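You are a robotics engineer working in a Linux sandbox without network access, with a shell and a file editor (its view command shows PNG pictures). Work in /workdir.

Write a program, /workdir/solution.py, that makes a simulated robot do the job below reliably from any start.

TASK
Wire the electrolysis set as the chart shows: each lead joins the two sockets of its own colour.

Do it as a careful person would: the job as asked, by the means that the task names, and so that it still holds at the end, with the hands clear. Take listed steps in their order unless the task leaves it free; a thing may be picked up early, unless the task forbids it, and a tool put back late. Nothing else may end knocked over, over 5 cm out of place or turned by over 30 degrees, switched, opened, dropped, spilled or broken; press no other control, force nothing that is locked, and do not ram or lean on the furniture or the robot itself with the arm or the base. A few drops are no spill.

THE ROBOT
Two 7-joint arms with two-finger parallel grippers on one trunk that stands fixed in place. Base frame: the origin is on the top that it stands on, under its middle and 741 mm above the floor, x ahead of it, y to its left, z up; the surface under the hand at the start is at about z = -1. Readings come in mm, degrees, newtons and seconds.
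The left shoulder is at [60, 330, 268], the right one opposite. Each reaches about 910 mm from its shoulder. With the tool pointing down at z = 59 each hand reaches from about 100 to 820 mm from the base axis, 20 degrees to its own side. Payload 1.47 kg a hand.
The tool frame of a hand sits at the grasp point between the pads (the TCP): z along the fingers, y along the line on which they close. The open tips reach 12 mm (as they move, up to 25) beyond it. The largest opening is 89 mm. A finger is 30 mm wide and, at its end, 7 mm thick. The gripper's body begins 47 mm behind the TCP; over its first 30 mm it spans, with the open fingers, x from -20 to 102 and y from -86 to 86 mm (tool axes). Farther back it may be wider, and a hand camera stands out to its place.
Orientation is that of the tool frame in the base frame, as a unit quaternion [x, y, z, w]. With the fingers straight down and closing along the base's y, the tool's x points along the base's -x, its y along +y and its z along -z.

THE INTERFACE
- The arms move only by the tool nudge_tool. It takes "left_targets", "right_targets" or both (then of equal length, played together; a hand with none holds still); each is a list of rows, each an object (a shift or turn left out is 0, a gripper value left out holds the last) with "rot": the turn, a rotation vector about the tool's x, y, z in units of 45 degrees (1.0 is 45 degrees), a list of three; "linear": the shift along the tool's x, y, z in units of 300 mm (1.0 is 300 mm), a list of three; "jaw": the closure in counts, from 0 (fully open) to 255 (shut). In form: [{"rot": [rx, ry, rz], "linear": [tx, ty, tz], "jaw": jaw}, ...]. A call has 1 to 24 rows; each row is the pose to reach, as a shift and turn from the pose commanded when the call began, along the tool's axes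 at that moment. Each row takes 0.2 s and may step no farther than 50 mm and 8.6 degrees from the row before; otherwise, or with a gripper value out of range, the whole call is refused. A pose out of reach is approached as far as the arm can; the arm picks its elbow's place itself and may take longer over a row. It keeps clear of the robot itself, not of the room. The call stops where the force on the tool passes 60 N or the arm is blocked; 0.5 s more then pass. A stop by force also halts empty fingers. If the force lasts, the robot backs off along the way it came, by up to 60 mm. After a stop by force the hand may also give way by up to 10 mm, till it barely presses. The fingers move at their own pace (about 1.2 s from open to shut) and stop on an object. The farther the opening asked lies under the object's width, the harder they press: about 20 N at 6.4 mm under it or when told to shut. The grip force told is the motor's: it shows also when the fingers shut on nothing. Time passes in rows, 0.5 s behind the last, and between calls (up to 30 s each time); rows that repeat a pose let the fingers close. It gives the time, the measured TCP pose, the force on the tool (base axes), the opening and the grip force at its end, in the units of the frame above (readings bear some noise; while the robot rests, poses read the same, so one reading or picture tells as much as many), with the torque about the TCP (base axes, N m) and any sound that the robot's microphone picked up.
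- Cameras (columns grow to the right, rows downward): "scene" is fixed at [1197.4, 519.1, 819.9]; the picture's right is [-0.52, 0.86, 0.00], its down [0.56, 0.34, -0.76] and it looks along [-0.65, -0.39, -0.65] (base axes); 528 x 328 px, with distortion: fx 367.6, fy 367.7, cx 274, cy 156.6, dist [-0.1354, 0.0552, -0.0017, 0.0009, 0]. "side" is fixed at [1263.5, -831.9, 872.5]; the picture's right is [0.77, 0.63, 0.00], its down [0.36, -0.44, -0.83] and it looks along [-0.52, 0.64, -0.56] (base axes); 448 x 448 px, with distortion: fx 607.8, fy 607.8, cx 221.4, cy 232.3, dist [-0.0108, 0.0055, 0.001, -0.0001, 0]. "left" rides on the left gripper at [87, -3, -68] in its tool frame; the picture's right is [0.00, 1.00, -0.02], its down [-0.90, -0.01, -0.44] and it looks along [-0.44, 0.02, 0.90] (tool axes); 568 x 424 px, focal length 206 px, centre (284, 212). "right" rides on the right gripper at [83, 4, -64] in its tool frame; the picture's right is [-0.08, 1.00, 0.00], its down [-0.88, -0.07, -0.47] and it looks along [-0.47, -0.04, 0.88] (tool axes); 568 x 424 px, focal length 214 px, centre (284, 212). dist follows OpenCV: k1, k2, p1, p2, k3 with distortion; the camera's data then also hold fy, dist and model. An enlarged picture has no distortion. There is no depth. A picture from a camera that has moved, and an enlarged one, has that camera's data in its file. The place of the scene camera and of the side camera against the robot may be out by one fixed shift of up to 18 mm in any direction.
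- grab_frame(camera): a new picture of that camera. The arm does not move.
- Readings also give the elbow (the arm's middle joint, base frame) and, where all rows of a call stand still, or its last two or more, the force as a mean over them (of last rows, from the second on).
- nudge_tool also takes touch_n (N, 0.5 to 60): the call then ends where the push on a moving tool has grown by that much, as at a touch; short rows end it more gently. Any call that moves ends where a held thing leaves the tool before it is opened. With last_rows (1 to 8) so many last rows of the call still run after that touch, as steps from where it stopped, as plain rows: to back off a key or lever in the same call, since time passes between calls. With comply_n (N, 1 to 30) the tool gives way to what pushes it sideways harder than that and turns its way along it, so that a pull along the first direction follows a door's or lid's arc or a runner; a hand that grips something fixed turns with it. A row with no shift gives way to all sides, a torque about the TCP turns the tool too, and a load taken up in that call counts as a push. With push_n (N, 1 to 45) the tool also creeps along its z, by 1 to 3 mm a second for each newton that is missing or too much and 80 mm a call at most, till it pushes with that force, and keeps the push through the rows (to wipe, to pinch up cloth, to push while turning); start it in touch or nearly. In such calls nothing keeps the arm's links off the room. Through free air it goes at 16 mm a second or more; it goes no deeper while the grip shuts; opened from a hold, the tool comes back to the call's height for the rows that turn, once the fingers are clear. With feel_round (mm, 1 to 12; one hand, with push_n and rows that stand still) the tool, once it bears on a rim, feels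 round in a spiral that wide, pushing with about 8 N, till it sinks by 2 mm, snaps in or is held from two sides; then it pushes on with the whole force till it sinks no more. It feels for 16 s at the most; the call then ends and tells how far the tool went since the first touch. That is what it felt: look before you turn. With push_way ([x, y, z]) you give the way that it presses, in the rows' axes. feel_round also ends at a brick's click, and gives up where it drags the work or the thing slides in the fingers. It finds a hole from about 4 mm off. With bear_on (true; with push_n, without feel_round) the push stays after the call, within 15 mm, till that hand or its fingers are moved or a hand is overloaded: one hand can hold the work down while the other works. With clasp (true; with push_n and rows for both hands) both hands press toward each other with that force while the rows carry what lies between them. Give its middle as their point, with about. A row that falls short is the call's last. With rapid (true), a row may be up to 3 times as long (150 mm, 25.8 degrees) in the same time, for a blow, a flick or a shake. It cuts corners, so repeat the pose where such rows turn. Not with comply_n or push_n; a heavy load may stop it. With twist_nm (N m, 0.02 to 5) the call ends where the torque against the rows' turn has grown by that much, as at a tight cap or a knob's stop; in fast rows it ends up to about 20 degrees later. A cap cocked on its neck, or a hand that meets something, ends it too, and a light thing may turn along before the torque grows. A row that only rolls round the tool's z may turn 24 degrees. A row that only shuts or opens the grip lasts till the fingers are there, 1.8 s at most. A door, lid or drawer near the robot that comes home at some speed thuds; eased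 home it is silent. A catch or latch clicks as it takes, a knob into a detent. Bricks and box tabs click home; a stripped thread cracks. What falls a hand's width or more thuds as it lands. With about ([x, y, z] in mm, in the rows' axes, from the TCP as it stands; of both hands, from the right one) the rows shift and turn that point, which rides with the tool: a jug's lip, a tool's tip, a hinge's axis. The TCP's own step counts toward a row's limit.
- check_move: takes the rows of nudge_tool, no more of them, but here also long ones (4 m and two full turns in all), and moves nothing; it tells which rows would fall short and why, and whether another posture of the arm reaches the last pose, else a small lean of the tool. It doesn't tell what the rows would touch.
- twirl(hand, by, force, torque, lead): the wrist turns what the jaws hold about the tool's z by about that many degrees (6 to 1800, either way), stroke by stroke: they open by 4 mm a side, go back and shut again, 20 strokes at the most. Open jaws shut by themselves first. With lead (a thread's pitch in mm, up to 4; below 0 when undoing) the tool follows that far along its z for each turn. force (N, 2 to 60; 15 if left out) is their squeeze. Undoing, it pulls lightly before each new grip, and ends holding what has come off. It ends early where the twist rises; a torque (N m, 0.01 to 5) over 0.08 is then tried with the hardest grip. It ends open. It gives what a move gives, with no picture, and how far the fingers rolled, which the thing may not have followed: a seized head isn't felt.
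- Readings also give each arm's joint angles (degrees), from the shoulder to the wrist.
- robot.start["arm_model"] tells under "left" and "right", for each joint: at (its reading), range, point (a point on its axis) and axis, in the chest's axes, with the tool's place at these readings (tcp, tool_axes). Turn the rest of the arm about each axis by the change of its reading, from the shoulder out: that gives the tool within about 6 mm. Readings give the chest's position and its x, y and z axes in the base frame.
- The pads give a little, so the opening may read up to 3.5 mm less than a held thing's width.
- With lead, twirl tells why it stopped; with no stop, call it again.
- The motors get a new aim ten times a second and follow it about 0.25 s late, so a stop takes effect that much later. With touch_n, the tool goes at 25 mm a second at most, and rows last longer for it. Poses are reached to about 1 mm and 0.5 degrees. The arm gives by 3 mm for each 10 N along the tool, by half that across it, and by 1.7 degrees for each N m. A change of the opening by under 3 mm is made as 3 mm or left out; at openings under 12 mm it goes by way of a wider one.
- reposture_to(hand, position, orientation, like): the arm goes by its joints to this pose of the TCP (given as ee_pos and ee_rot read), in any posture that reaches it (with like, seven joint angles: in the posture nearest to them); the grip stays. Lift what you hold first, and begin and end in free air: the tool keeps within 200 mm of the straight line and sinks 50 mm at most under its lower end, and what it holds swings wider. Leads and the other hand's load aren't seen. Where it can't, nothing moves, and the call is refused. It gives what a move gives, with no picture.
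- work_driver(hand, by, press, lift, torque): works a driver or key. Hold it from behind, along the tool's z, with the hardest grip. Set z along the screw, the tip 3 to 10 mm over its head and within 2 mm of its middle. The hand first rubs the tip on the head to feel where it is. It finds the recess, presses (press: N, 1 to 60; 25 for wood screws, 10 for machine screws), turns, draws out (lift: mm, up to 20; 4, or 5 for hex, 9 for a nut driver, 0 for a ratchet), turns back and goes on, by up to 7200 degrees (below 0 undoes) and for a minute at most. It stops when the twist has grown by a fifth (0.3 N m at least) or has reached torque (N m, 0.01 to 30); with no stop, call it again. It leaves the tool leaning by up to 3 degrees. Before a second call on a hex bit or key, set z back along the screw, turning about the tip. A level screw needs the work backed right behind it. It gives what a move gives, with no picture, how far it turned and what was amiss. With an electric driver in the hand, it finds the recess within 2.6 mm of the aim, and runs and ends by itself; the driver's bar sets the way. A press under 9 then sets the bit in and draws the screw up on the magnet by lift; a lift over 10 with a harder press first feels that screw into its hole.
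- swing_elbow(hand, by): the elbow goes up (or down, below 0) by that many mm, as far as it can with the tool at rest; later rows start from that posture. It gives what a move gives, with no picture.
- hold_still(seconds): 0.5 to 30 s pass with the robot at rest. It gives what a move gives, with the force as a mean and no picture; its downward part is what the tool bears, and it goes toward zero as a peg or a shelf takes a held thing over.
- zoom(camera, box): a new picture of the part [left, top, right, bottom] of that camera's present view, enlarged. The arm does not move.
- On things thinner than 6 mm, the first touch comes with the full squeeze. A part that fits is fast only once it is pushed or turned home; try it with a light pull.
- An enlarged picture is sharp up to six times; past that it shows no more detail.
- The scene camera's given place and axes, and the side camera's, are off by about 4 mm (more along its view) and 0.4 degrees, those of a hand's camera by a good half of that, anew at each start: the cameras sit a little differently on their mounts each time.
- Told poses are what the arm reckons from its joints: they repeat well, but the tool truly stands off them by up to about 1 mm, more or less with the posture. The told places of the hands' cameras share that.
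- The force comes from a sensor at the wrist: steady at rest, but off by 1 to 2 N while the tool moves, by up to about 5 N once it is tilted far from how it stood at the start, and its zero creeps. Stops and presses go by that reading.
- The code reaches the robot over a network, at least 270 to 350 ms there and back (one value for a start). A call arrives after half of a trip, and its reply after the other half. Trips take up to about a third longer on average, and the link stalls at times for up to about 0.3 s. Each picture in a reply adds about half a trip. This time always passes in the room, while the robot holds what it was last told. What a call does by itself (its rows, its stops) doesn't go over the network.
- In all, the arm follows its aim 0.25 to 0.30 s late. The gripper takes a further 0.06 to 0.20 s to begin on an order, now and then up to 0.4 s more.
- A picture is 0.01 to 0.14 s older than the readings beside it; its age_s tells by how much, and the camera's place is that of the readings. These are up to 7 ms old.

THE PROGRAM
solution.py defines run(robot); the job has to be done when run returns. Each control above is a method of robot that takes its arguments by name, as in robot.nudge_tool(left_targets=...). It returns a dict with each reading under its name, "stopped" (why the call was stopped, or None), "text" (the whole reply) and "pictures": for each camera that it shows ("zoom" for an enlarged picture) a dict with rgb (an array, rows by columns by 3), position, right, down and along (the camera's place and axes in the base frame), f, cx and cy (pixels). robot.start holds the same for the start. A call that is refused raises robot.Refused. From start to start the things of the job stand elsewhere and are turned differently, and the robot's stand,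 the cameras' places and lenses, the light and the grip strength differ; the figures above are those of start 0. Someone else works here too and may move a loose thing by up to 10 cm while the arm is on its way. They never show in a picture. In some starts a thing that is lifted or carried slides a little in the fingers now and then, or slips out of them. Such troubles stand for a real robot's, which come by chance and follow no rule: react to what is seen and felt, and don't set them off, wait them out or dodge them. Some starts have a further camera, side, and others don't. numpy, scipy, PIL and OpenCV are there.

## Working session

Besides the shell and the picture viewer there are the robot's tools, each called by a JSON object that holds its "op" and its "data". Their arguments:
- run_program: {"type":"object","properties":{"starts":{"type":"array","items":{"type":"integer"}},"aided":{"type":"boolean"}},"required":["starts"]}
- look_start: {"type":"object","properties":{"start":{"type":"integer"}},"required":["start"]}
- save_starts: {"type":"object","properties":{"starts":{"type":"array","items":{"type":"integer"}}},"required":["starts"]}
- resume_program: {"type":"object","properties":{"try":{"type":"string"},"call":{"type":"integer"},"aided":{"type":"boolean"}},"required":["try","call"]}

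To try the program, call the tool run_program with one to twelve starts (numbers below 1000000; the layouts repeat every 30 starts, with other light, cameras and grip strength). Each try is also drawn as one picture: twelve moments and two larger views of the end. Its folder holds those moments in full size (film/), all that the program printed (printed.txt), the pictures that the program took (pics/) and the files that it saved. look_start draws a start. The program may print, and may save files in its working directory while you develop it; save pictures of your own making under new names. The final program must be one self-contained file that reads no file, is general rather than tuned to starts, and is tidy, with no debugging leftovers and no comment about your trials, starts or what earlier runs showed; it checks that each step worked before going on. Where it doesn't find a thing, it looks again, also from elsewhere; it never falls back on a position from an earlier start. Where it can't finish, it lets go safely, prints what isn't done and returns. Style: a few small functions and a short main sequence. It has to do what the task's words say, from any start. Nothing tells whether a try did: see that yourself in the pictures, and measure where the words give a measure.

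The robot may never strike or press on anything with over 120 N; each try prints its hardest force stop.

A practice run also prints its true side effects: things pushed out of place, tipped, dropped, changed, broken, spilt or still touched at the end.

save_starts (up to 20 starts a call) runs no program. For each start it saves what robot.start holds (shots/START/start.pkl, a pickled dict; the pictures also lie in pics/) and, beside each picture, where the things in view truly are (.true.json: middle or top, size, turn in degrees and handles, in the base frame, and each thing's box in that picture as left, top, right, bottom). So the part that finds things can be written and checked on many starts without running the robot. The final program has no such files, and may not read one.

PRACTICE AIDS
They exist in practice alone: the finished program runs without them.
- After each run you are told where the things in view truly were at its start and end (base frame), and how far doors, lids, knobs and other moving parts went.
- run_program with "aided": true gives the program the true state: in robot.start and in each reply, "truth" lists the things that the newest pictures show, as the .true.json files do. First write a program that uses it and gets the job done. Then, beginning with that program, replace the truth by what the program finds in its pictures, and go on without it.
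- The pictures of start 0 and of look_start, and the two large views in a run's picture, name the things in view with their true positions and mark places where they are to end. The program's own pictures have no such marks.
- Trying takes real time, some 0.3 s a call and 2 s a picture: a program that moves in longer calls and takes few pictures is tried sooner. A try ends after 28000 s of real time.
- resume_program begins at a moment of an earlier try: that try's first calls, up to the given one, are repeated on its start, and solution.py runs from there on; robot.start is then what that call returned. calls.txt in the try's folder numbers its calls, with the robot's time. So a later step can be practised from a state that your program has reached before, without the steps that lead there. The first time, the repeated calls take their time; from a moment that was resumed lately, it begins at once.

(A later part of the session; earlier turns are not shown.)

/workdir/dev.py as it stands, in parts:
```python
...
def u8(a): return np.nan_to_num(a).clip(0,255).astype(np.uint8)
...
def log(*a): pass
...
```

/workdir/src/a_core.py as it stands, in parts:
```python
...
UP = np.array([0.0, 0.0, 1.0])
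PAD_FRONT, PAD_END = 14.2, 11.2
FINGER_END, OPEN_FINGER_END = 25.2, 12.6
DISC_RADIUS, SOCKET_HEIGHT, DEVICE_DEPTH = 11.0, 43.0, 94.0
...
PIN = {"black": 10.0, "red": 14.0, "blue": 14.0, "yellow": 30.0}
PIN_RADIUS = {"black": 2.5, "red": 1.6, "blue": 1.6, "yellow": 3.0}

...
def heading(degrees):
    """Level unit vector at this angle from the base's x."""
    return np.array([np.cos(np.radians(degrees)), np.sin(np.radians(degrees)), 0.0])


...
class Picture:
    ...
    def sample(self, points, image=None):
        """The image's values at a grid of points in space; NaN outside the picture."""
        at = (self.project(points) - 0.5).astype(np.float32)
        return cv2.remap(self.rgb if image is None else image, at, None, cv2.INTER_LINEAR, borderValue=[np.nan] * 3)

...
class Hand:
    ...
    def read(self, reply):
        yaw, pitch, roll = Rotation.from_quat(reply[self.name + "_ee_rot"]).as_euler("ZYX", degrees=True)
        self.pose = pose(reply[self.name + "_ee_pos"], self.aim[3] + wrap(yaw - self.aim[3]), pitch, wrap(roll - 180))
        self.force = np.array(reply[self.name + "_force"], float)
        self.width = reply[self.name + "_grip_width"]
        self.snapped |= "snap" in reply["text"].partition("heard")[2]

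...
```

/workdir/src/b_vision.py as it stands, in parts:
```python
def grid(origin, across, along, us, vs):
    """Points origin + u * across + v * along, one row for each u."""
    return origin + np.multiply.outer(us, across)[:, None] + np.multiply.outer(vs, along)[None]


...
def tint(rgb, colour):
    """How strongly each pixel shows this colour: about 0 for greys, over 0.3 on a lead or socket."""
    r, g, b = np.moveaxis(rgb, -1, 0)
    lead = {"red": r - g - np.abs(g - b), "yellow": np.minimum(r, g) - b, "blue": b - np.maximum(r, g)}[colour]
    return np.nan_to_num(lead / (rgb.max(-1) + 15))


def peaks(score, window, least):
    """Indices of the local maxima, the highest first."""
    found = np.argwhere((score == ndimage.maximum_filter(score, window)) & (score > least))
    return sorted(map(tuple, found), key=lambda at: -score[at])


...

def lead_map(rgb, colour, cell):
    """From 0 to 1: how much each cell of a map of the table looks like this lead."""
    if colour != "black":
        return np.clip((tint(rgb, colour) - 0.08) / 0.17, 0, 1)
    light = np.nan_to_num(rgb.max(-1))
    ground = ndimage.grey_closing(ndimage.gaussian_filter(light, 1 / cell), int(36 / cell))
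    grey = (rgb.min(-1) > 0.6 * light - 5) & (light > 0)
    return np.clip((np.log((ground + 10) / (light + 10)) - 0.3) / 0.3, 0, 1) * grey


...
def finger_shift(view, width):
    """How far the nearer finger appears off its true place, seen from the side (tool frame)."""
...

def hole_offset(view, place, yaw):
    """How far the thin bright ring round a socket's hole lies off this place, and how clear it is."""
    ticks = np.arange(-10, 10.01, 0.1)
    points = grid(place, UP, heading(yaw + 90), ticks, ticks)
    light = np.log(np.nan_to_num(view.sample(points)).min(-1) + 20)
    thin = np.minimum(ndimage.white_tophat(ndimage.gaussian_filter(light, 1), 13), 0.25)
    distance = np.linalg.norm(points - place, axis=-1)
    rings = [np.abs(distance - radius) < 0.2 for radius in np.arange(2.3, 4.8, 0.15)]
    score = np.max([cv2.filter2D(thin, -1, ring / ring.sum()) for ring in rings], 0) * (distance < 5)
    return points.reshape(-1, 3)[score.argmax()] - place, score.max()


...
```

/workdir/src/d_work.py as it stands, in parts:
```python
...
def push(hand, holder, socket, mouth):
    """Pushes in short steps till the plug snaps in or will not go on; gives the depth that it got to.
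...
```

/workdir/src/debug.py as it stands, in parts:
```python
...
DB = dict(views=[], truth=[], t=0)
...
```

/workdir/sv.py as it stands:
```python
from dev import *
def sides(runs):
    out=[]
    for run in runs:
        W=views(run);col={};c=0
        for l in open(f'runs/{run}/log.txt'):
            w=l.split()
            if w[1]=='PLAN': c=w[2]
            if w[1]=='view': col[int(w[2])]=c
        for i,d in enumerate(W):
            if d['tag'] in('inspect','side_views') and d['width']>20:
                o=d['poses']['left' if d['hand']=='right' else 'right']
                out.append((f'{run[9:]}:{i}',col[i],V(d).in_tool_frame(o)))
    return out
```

View /workdir/v/g.jpg

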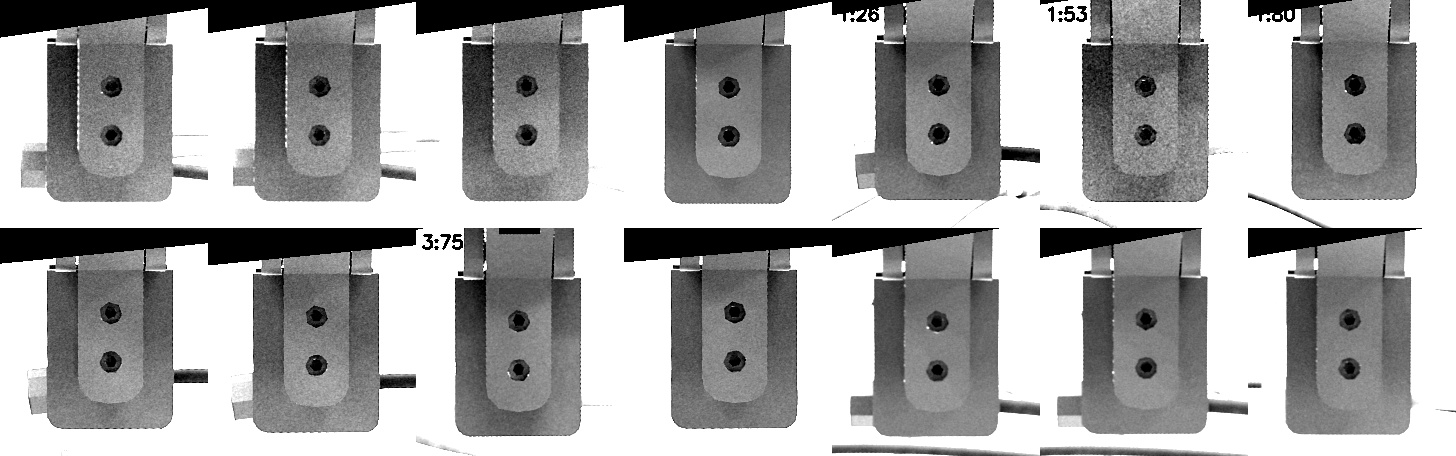

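```bash
cd /workdir && cat > t11.py <<'E'
from sv import *
def screws(view, width):
    ticks = np.arange(-22, 22, 0.2)
    middle = np.array([0, np.sign(view.eye[1]) * (width / 2 + 8), 2.5])
    points = grid(middle, heading(0), UP, ticks, ticks)
    light = np.nan_to_num(view.sample(points).mean(-1))
    dark = np.clip(1 - light / np.median(light[70:150, 70:150]), 0, 1)
    distance = np.min([np.linalg.norm(points - middle - z * UP, axis=-1) for z in (-6.1, 6.1)], 0)
    head, plate = distance < 2.4, (distance > 3) & (distance < 5)
    score = cv2.filter2D(dark, -1, head / head.sum() - plate / plate.sum()) * (np.linalg.norm(points - middle, axis=-1) < 10)
    return points.reshape(-1, 3)[score.argmax()] - middle, score.max()
if __name__=='__main__':
  S=sides(['015_start0','015_start1','015_start3','015_start4'])
  for n,c,v in S:
    s,q=screws(v,13.3); print(n,(s-finger_shift(v,13.3))[[0,2]].round(1),'%.2f'%q,end='; ')
E
python3 t11.py
```

```text
0:13 [ 0.6 -0.3] 0.38; 0:25 [ 0.4 -0.6] 0.40; 0:33 [ 0.4 -0.2] 0.36; 0:40 [ 0.5 -0.3] 0.38; 0:47 [ 0.5 -0.4] 0.38; 0:55 [ 0.5 -0.4] 0.37; 0:63 [ 0.3 -0.3] 0.38; 0:74 [ 0.5 -0.3] 0.37; 0:82 [ 0.4 -0.5] 0.41; 0:90 [ 0.4 -0.6] 0.42; 0:98 [ 0.2 -0.5] 0.42; 1:13 [ 0.3 -0.5] 0.35; 1:26 [ 0.2 -0.3] 0.46; 1:34 [ 0.2 -0.3] 0.33; 1:42 [ 0.4 -0.4] 0.38; 1:53 [ 0.2 -0.6] 0.38; 1:64 [ 0.3 -0.4] 0.38; 1:72 [ 0.1 -0.4] 0.50; 1:80 [ 0.3 -0.2] 0.49; 3:13 [ 0.4 -0.4] 0.32; 3:21 [ 0.2 -0.4] 0.38; 3:28 [ 0.1 -0.5] 0.38; 3:35 [ 0.1 -0.6] 0.40; 3:42 [-0.1 -0.6] 0.36; 3:49 [ 0.2 -0.6] 0.40; 3:56 [ 0.3 -0.4] 0.32; 3:64 [ 0.3 -0.2] 0.35; 3:75 [ 0.4 -0.4] 0.37; 3:83 [ 0.2 -0.2] 0.35; 3:90 [ 0.2 -0.4] 0.36; 3:100 [ 0.3 -0.6] 0.43; 3:110 [ 0.1 -0.4] 0.42; 4:16 [ 0.2 -0.3] 0.37; 4:24 [ 0.4 -4.7] 0.36; 4:31 [ 0.4 -5.7] 0.33; 4:38 [ 0.3 -6.3] 0.34; 4:45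 [ 0.2 -0.2] 0.37; 4:52 [ 0.5 -0.4] 0.40; 4:60 [ 0.4 -0.6] 0.37; 4:68 [ 0.3 -0.4] 0.35; 4:79 [ 0.5 -0.5] 0.36; 4:87 [ 0.3 -0.5] 0.39; 4:95 [ 0.5 -1.7] 0.36; 4:102 [ 0.3 -0.4] 0.38; 
```

```bash
cd /workdir && python3 - <<'E'
s=open('src/b_vision.py').read()
a=s.index('def lead_map'); b=s.index('def hole_offset')
s=s[:a]+'''def lead_map(rgb, colour, ground):
    """From 0 to 1: how much each pixel looks like this lead; black is what is much darker than the ground."""
    if colour != "black":
        return np.clip((tint(rgb, colour) - 0.08) / 0.17, 0, 1)
    light = np.nan_to_num(rgb.max(-1))
    grey = (rgb.min(-1) > 0.6 * light - 5) & (light > 0)
    return np.clip((np.log((ground + 10) / (light + 10)) - 0.3) / 0.3, 0, 1) * grey


def ground_light(rgb, cell):
    """The brightness of a map of the table without the thin dark things on it."""
    return ndimage.grey_closing(ndimage.gaussian_filter(np.nan_to_num(rgb.max(-1)), 1 / cell), int(36 / cell))


def match(image, cell, shape, direction):
    """How well a shape fits at each cell of an image.

    A shape is a list of bands along the direction: (weight, from, to, least and most distance from the axis)."""
    ticks = np.arange(-round(44 / cell), round(44 / cell) + 1, dtype=np.float32) * cell
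    offsets = grid(0, heading(0), heading(90), ticks, ticks)
    ahead, aside = offsets @ heading(direction), np.abs(offsets @ heading(direction + 90))
    pattern = 0
    for weight, back, front, inner, outer in shape:
        depth = np.minimum(np.minimum(ahead - back, front - ahead), np.minimum(aside - inner, outer - aside))
        inside = np.clip(depth / cell + 0.5, 0, 1)
        pattern = pattern + inside * (weight / inside.sum())
    return cv2.filter2D(image.astype(np.float32), -1, pattern, borderType=cv2.BORDER_CONSTANT)


def spot_plugs(lead, points, cell, allowed):
    """(score, middle of the body, direction of the pin) of each plug in a lead's map; the best first."""
    shape = [(0.3, -13, 13, -1, 3), (0.55, -13, 13, 3, 7), (0.15, -30, -13, -1, 2.3),
             (-0.4, -13, 13, 7.5, 11), (-0.4, 13.5, 19, -1, 8), (-0.3, -26, -14, 5, 9)]
    directions = np.arange(-180, 180, 8 * cell)
    scores = np.array([match(lead, cell, shape, direction) for direction in directions])
    best, which = scores.max(0), scores.argmax(0)
    return [(best[at], points[at], directions[which[at]]) for at in peaks(best, int(19 / cell), 0.5) if allowed[at]]


def patch(middle, depth, width, cell):
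    """A level grid of points round a middle."""
    return grid(middle, heading(0), heading(90), np.arange(-depth, depth, cell), np.arange(-width, width, cell))


def finger_shift(view, width):
    """How far the two screws on the nearer finger appear off their true place, seen from the side (tool frame)."""
    middle, ticks = np.array([0, np.sign(view.eye[1]) * (width / 2 + 8), SCREWS]), np.arange(-22, 22.1, 0.2)
    offsets = grid(0, heading(0), UP, ticks, ticks)
    light, near = np.nan_to_num(view.sample(middle + offsets).mean(-1)), np.linalg.norm(offsets, axis=-1) < 9
    dark = np.clip(1 - light / (np.median(light[near]) + 0.1), 0, 1)
    distance = np.hypot(offsets[..., 0], np.abs(offsets[..., 2]) - 6.1)
    heads, plate = distance < 2.4, (distance > 3) & (distance < 5)
    score = cv2.filter2D(dark, -1, heads / heads.sum() - plate / plate.sum())
    return offsets[near][score[near].argmax()]


def fit_held_plug(views, colour):
    """How well a held plug fits, its shoulder and its pitch, from side views in the tool frame.

    What lies behind the plug differs from view to view, so the palest of them shows the plug alone."""
    cell = 0.25
    points = grid(0, heading(0), UP, np.arange(-64, 34, cell), np.arange(-4, 44, cell))
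    images = np.nan_to_num([view.sample(points) for view in views])
    rgb = np.take_along_axis(images, images.min(-1, keepdims=True).argmax(0)[None], 0)[0]
    finger = (np.abs(points[..., 0]) < 16.5) & (points[..., 2] < FINGER_END + 1.5)
    lead = lead_map(rgb, colour, 5.5 * np.median(rgb[finger]))
    lead[finger] = 0.3
    edges = np.sqrt(np.abs(ndimage.gaussian_filter(np.log(rgb + 20), (1, 1, 0), (0, 1, 0))).max(-1) / cell)
    radius = PIN_RADIUS[colour]
    body = [(1.5, 0.3, 2, -1, 6), (-1, -2, -0.3, -1, 6), (0.7, 0.3, 3, 5, 6.3), (-0.7, 0.3, 3, 6.7, 8),
            (0.4, 38, 41, -1, 1.7), (-0.4, 38, 41, 2.5, 4)]
    pin = [(2, 3 - PIN[colour], -0.7, radius - 0.2, radius + 0.2)]
    possible = (np.abs(points[..., 0] + 24) < 8.5) & (np.abs(points[..., 2] - 18) < 11)
    pitches = np.arange(-24, 25)
    scores = np.array([(match(lead, cell, body, p) + match(edges, cell, pin, p))[possible] for p in pitches])
    best, at = np.unravel_index(scores.argmax(), scores.shape)
    DB['rgb'] = rgb
    return scores.max(), points[possible][at], pitches[best]


'''+s[b:]
open('src/b_vision.py','w').write(s)
s=open('src/a_core.py').read()
s=s.replace('FINGER_END, OPEN_FINGER_END = 25.2, 12.6','FINGER_END, OPEN_FINGER_END, SCREWS = 25.2, 12.6, 2.0')
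s=s.replace('"black": 2.5, "red": 1.6, "blue": 1.6, "yellow": 3.0','"black": 2.5, "red": 1.5, "blue": 1.5, "yellow": 2.9')
open('src/a_core.py','w').write(s)
E
echo "DB={}" >> dev.py
cat > t8.py <<'E'
from sv import *
import sys,time
ims=[]; S=sides([a for a in sys.argv[1:] if ':' not in a and a[0]!='-']); only=[a for a in sys.argv[1:] if ':' in a]
n=3 if '-3' in sys.argv else 1
for k in range(0,len(S),n):
    name,c,_=S[k]; vs=[s[2] for s in S[k:k+n]]
    if only and name not in only: continue
    for v in vs: v.eye=v.eye-finger_shift(v,13.3)
    t=time.time();s,p,a=fit_held_plug(vs,c); t=time.time()-t
    im=u8(1.3*DB['rgb'].transpose(1,0,2)[36:160,28:360])[...,::-1].copy()
    R=np.array([heading(a)[:2],heading(a+90)[:2]]); r=PIN_RADIUS[c]
    for q in np.array([(0,6.5),(0,-6.5),(2-PIN[c],r),(2-PIN[c],-r),(-PIN[c],0),(40,0)])@R+p[[0,2]]: cv2.circle(im,(int(round((q[0]+57)*4)),int(round((q[1]-5)*4))),2,(0,255,0),-1)
    cv2.putText(im,f"{name} {s:.1f} {a}",(170,18),0,.55,(0,255,255),1);ims.append(im)
print('%.1fs'%t)
while len(ims)%5: ims.append(0*ims[0])
cv2.imwrite('v/a.png',np.vstack([np.hstack(ims[k:k+5]) for k in range(0,len(ims),5)]))
E
python3 t8.py 015_start0 015_start1 015_start3 015_start4
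```

```text
0.9s
```

View /workdir/v/a.png

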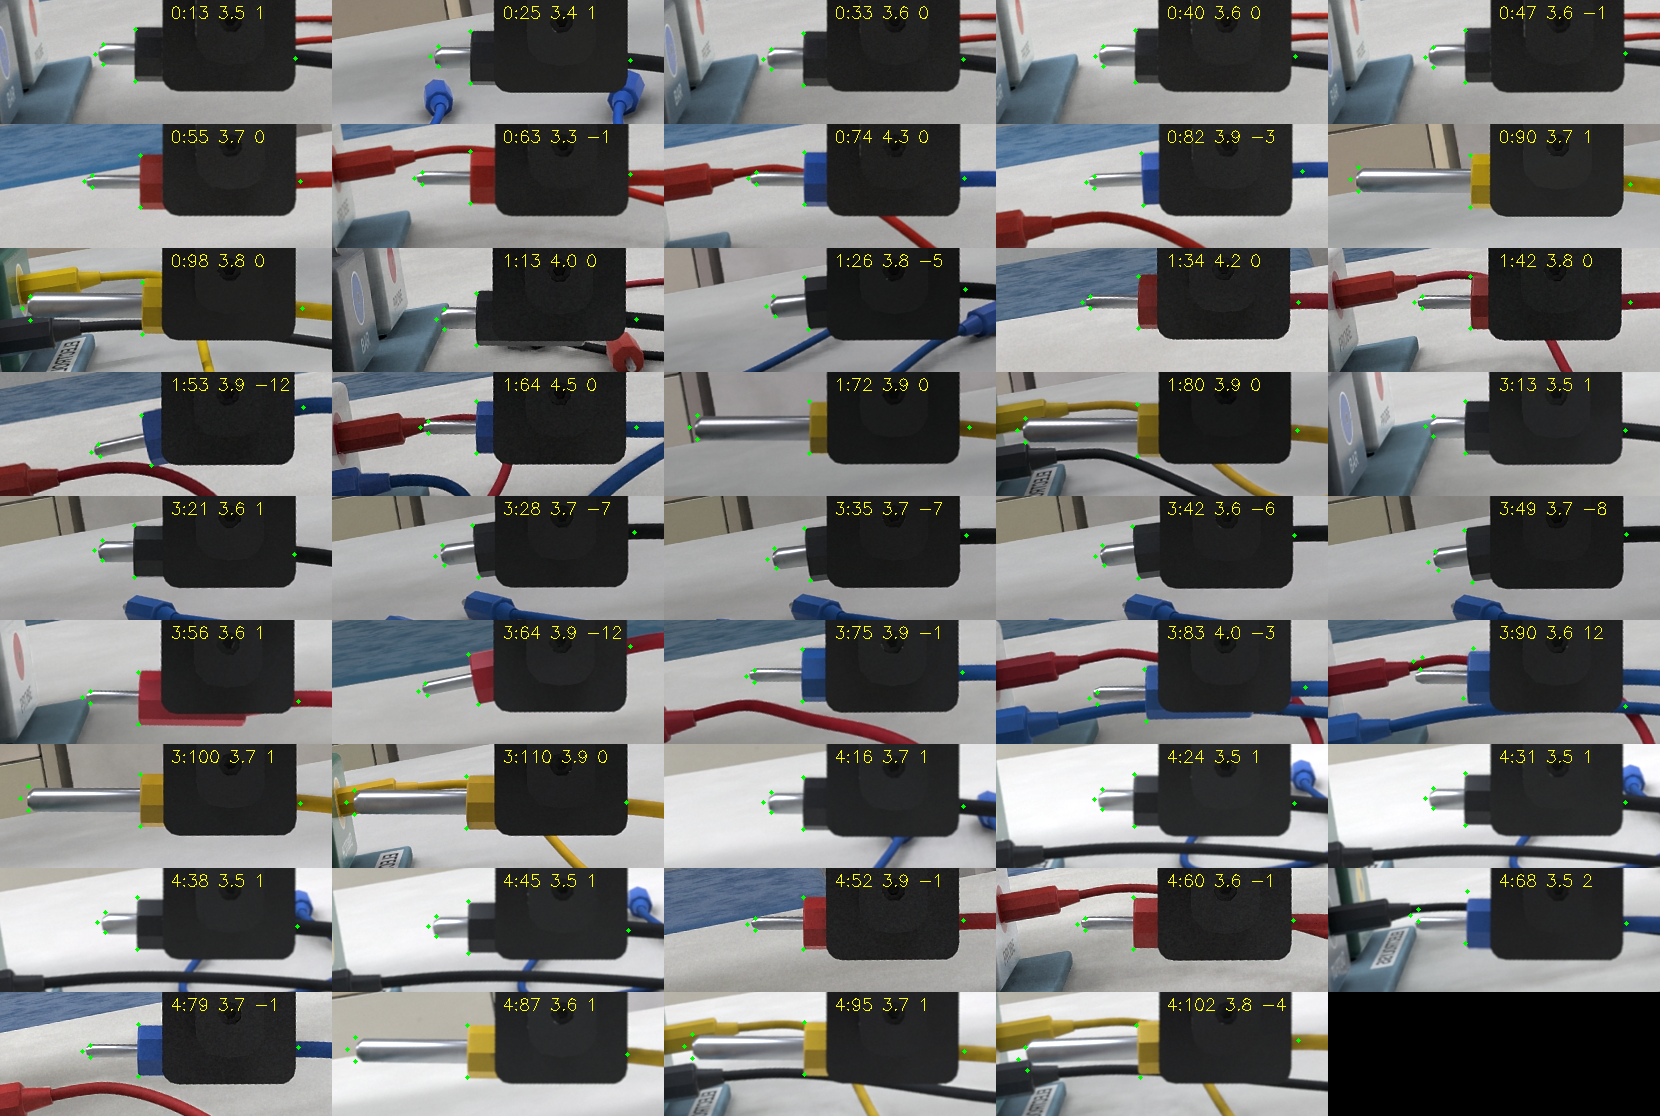

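```bash
cd /workdir && cat > sm.py <<'E'
# compact summary of a run's log: one line for each attempt
import sys,re,glob
num=r'-?\d+\.?\d*'
for pat in [a for a in sys.argv[1:] if a[0]!='-']:
  for f in sorted(glob.glob(f'runs/{pat}/log.txt')):
    out=[];line='';push=[]
    def flush():
        global line,push
        if push:
            last=push[-1]; line+=f" P({last[1]:.0f}mm,{max(p[0] for p in push):.0f}N{',S' if last[-1] else ''})"; push=[]
    for l in open(f):
        w=l.split(); 
        if len(w)<2: continue
        k=w[1]; v=[float(x) for x in re.findall(num,l)[1:]]
        if k=='push': push.append(v[:2]+['True' in l]); continue
        if k=='view': continue
        flush()
        if k in('PLAN','DRAW'): out.append(line); line=f"{w[0]} {'DRAW ' if k=='DRAW' else ''}{w[2][:3]} {w[3][0]}"+(f"{w[4]} ({v[1]:.0f},{v[2]:.0f}){'' if 'True' in l else ' relay'}" if k=='PLAN' else f" ({v[0]:.0f},{v[1]:.0f})")
        elif k=='pinch': line+=f" gap{v[-2]:.0f} w{v[-1]:.0f}"
        elif k=='held': line+=f" held({v[-4]:.0f},{v[-2]:.1f},{v[-1]:.0f})"
        elif k=='eased': line+=f" e({v[3]:.1f},{v[4]:.1f})"
        elif k=='hole' and (abs(v[1])>1 or abs(v[2])>1 or v[3]<.17): line+=f" hole({v[1]},{v[2]},{v[3]})"
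        elif k in('TROUBLE','>>','landed','NOTE'): line+=' ['+' '.join(w[1:])[:110].replace('TROUBLE','T:')+']'
    flush(); out.append(line)
    out=[o for o in out if o]; n=len(out)
    if '-a' not in sys.argv: out=[o for o in out if '[' in o or 'DRAW' in o or o.count('P(')>1 or 'hole' in o]
    print('==',f.split('/')[1],n,'steps'); 
    if out: print('\n'.join(out))
E
python3 sm.py -a 015_start0 015_start3 | grep -v "sat badly"; python3 sm.py 015_start1 015_start4 | grep -v "sat badly"
```

```text
== 015_start0 13 steps
98 bla r1 (368,-364) [T: the black plug was not in its place]
116 bla r1 (568,-12) gap0 w14 held(-22,19.8,1) P(9mm,5N,S) e(0.1,-1.1)
270 bla l2 (620,20) gap1 w13 held(-22,19.0,0) P(10mm,8N,S) e(0.1,-1.4)
337 red l7 (659,262) gap0 w13 held(-21,19.4,0) P(13mm,7N,S) e(0.7,-0.9)
408 red l4 (689,279) gap1 w13 held(-22,18.4,0) P(13mm,4N,S) e(-0.3,-1.0)
476 blu r5 (444,-362) relay gap0 w13
506 blu l5 (579,101) gap1 w13 held(-21,18.8,0) P(14mm,6N,S) e(-0.1,-0.8)
570 blu l6 (596,-128) gap1 w13 held(-20,18.8,-3) P(14mm,8N,S) e(-0.4,-1.0)
643 yel r0 (572,-336) gap0 w13 held(-21,19.2,1) P(29mm,9N,S) e(1.1,-1.2)
718 yel r3 (654,-344) gap0 w13 held(-21,20.0,0) P(30mm,5N,S) e(0.1,-0.8)
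== 015_start3 15 steps
47 bla l2 (625,135) gap0 w13 held(-22,19.4,1) P(9mm,18N,S) e(0.3,-0.7)
327 red l4 (689,206) gap5 w13 held(-22,24.2,0) P(15mm,21N,S) e(-2.1,-1.4)
397 red l7 (542,139) gap0 w13 held(-22,18.0,-9) P(12mm,32N) [>> left [469. 305. 54. 2. 9. 0.] stopped in row 3 (right hand): the arm was blocked (hand on something outside] [>> right [337. 291. 62. 92. -35. 0.] stopped in row 3 (right hand): the arm was blocked (hand on something out] e(-2.6,-3.7) P(23mm,27N,S) e(-3.0,-5.9)
485 blu r5 (491,-335) relay gap0 w13
515 blu l6 (576,102) gap0 w13 held(-22,18.6,0) P(12mm,17N,S) e(-0.8,-1.3)
626 blu l5 (561,92) gap0 w13 held(-22,19.2,0) P(14mm,22N,S) e(-1.9,-1.5) [>> left [548. 138. 215. 2. 6. 0.] stopped in row 6 (right hand): the arm was blocked; the commanded pose is no] [>> right [345. 68. 193. 87. -33. 0.] stopped in row 6 (right hand): the arm was blocked; the commanded pose is] [T: the yellow lead was not found]
694 yel r0 (640,-351) gap0 w13 held(-22,19.0,1) P(30mm,21N,S) e(0.7,-1.6)
768 yel r3 (689,-385) [>> right [ 534. -251. 284. 0. -4. -0.] stopped in row 3 (right hand): the arm was blocked (upper arm on someth] [T: the right hand did not get to its place]
774 yel r3 (690,-385) gap-0 w13 held(-23,19.6,1) P(32mm,27N,S) e(3.1,-1.7)
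== 015_start1 15 steps
148 DRAW bla r (559,-414) gap0 w13
711 yel r3 (552,-85) gap16 w0 [T: the yellow plug could not be gripped]
734 yel r3 (546,-94) gap13 w0 [T: the yellow plug could not be gripped]
759 DRAW yel r (601,-105) gap0 w4 [T: the right hand did not get to its place] [T: the yellow lead was not found]
== 015_start4 14 steps
```

```bash
cd /workdir && for a in "0 420 476" "0 520 570" "1 240 311"; do set -- $a; awk -v a=$2 -v b=$3 '$1>=a && $1<=b' runs/015_start$1/log.txt | grep -E "push|eased|hole" | tr -s ' ' | cut -c1-100; done; awk '$1>=430 && $1<=480' runs/015_start3/log.txt | grep -E "push|eased|hole|backed" | tr -s ' ' | cut -c1-100
```

```text
 453 hole [-0. -0.3 -0.1] 0.25
 456 push 0.0 -2.79 -0.34 -0.04 [0. 0. 0.] [-0.1 -0.1 -0.1] 0.0 13.3 False
 457 push 0.0 -0.9 -0.11 -0.24 [ 0. 0. -0.2] [ 0.2 -0.1 0. ] 0.2 13.3 False
 459 push 1.08 1.07 0.21 -0.94 [1.1 0.1 0.9] [-0.1 0.2 -0.4] 0.2 13.3 False
 460 push 2.32 3.11 -0.09 -1.04 [ 2.3 -0.3 2.5] [ 0.2 0. -0.1] 0.0 13.3 False
 462 push 1.05 6.63 -0.0 -1.24 [1.1 0.4 1. ] [-0.2 -0.1 -0.4] 0.1 13.3 False
 464 push 3.9 8.78 -0.37 -1.04 [ 3.9 -0.2 0.1] [-0.3 -0.2 0.1] 0.1 13.3 False
 465 push 4.44 12.6 -0.34 -1.04 [ 4.3 -1.5 -1.9] [-0.4 0.1 0.2] 0.2 13.3 True
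 466 eased [ 0.8 -0.1 0.2] -0.33 -1.04 [-0.4 -0.1 0.1]
 548 hole [ 0. -0. -0.2] 0.25
 550 push 0.0 -3.58 0.04 -0.45 [0. 0. 0.] [-0.2 0. 0.9] 0.0 13.3 False
 551 push 0.26 -1.3 0.3 -0.05 [0.3 0.4 0. ] [-0.2 0. 0.1] 0.3 13.3 False
 553 push 1.79 1.06 -0.17 -0.15 [1.8 0. 0.8] [-0.3 0.1 0. ] 0.3 13.3 False
 554 push 2.28 3.76 0.44 -0.85 [2.3 0.1 2.9] [-0.5 0. 1.5] -0.4 13.3 False
 557 push 1.91 6.88 0.3 -0.75 [ 1.9 -0.2 3. ] [-0.7 -0.1 0.4] 1.1 13.3 False
 558 push 4.68 10.86 0.1 -1.15 [ 4.6 -1. 0.1] [-0.7 0.2 0.2] 0.1 13.3 False
 560 push 5.68 14.09 -0.07 -0.95 [ 5.5 -2.1 -0.7] [-0.1 0.4 1. ] 0.1 13.3 True
 561 eased [ 1.6 -0.3 1.1] -0.07 -0.85 [-0.3 0.3 -0.1]
 284 hole [-0. -0.1 -0.1] 0.25
 286 push 0.0 -3.15 -0.49 0.25 [0. 0. 0.] [0. 0.1 0.4] 0.0 13.2 False
 287 push -0.1 -0.75 -0.28 0.15 [-0.1 -0.1 -0.1] [ 0.8 -0.5 0.2] 0.1 13.2 False
 289 push -0.1 2.04 0.53 -0.45 [-0.1 -0.2 -0.1] [ 0.7 -0.3 0.2] 0.0 13.2 False
 290 push 2.2 3.65 -0.06 -0.15 [ 2.2 -0.3 -0.3] [ 0.5 -0.2 0.3] 0.1 13.2 False
 292 push 5.8 5.25 0.05 -0.65 [ 5.8 -0.2 -0.7] [ 0.6 -0.2 0.2] 0.1 13.2 False
 294 push 7.2 8.35 -0.44 -0.35 [ 7.2 -0.9 -2.1] [ 0.2 -0.4 0.4] 0.2 13.2 False
 295 push 9.5 9.25 -0.33 -0.25 [ 9.5 -0.5 -3. ] [-2.3 -0.3 0.6] 2.2 13.2 False
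 297 push 13.5 9.64 -0.42 -0.55 [13.5 -0.4 -4.9] [-6.5 -0.6 0.5] 4.1 13.2 False
 298 push 17.9 10.54 -0.01 -0.65 [17.9 -0.5 -5.9] [-12.2 -1.9 1.8] 5.2 13.2 False
 300 push 16.0 14.84 0.12 -0.15 [16. 0.4 -3.1] [-16.9 -2.5 2.4] 5.7 13.2 True
 301 eased [0.8 0. 0.4] 0.12 -0.15 [-0.6 -0.2 -0.4]
 436 backed 7.13 0.36 [-0.2 0.8 0.1]
 438 hole [ 0. -0.1 -0.2] 0.25
 440 push 0.0 -3.16 -0.27 -0.43 [0. 0. 0.] [-0.2 0.8 0.1] 0.0 13.2 False
 441 push -0.5 -0.94 0.35 -0.23 [-0.5 0.1 0.1] [0.2 0.7 0.2] 0.0 13.2 False
 443 push 0.0 2.06 0.14 -0.03 [0. 0.1 0.2] [0.2 0.9 0.2] 0.0 13.2 False
 444 push 3.5 2.14 -0.27 -0.63 [ 3.5 0.1 -0.2] [-0.5 0.5 0.4] 0.4 13.2 False
 446 push 5.51 2.15 -0.42 -1.13 [ 5.5 0.3 -0.1] [-2.2 0.2 0.7] 1.7 13.2 False
 447 push 4.32 4.56 -0.41 -3.13 [4.3 0.6 3.6] [-3.7 0.6 0.8] 1.8 13.2 False
 448 push 5.92 8.05 -0.53 -3.13 [5.9 0.8 2.5] [-5.7 0. 1. ] 1.8 13.2 False
 450 push 10.01 9.26 -0.28 -3.53 [10. 0.4 -1.2] [-6.9 0.5 1.1] 2.1 13.2 False
 451 push 12.03 9.95 -0.88 -3.23 [12. 1.2 -1.5] [-10.2 -0.4 0.3] 4.4 13.2 False
 453 push 18.03 10.45 -0.93 -3.63 [18. 1.1 -3.9] [-15.8 -2.1 1.6] 5.3 13.2 False
 454 push 20.57 11.17 -1.51 -3.63 [20.5 2.3 -6.1] [-22. -3.7 3.6] 6.9 13.2 False
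 456 push 27.72 11.84 -2.24 -3.53 [27.6 3.8 -8.7] [-27.6 -3.2 3.7] 6.9 13.2 False
 457 push 32.49 12.23 -2.26 -3.63 [32.4 3.1 -8.5] [-32.8 -3.3 4.5] 7.3 13.2 False
 460 eased [ 1.2 0.1 -0.8] -2.59 -3.73 [ 0. 0.6 -0.1]
 465 push 0.0 20.67 -2.67 -4.43 [0. 0. 0.] [ 0. 0.6 -0.1] 0.0 13.2 False
 466 push 4.84 21.11 -1.5 -4.63 [ 4.8 1.3 -0.3] [-0.9 0.7 -0.3] 0.6 13.2 False
 468 push 8.41 21.02 -1.98 -4.93 [ 8.4 0.5 -0.2] [-4.3 0.1 0.6] 3.0 13.2 False
 469 push 11.03 21.1 -2.46 -4.63 [11. 1. -0.6] [-8.4 0.4 0.1] 5.1 13.2 False
 471 push 16.46 21.41 -2.42 -5.33 [16.4 1.9 -0.4] [-14.5 -2.8 2.1] 6.5 13.2 False
 472 push 21.21 21.3 -3.44 -5.13 [21.1 3.4 -2.3] [-21.7 -3.9 3.1] 7.4 13.2 False
 474 push 26.71 22.69 -3.37 -6.13 [26.6 3.7 -2.7] [-26.2 -3. 2.2] 6.8 13.2 True
 476 eased [ 2.3 -0.4 -1.4] -3.03 -5.93 [0.4 0.7 0.3]
```

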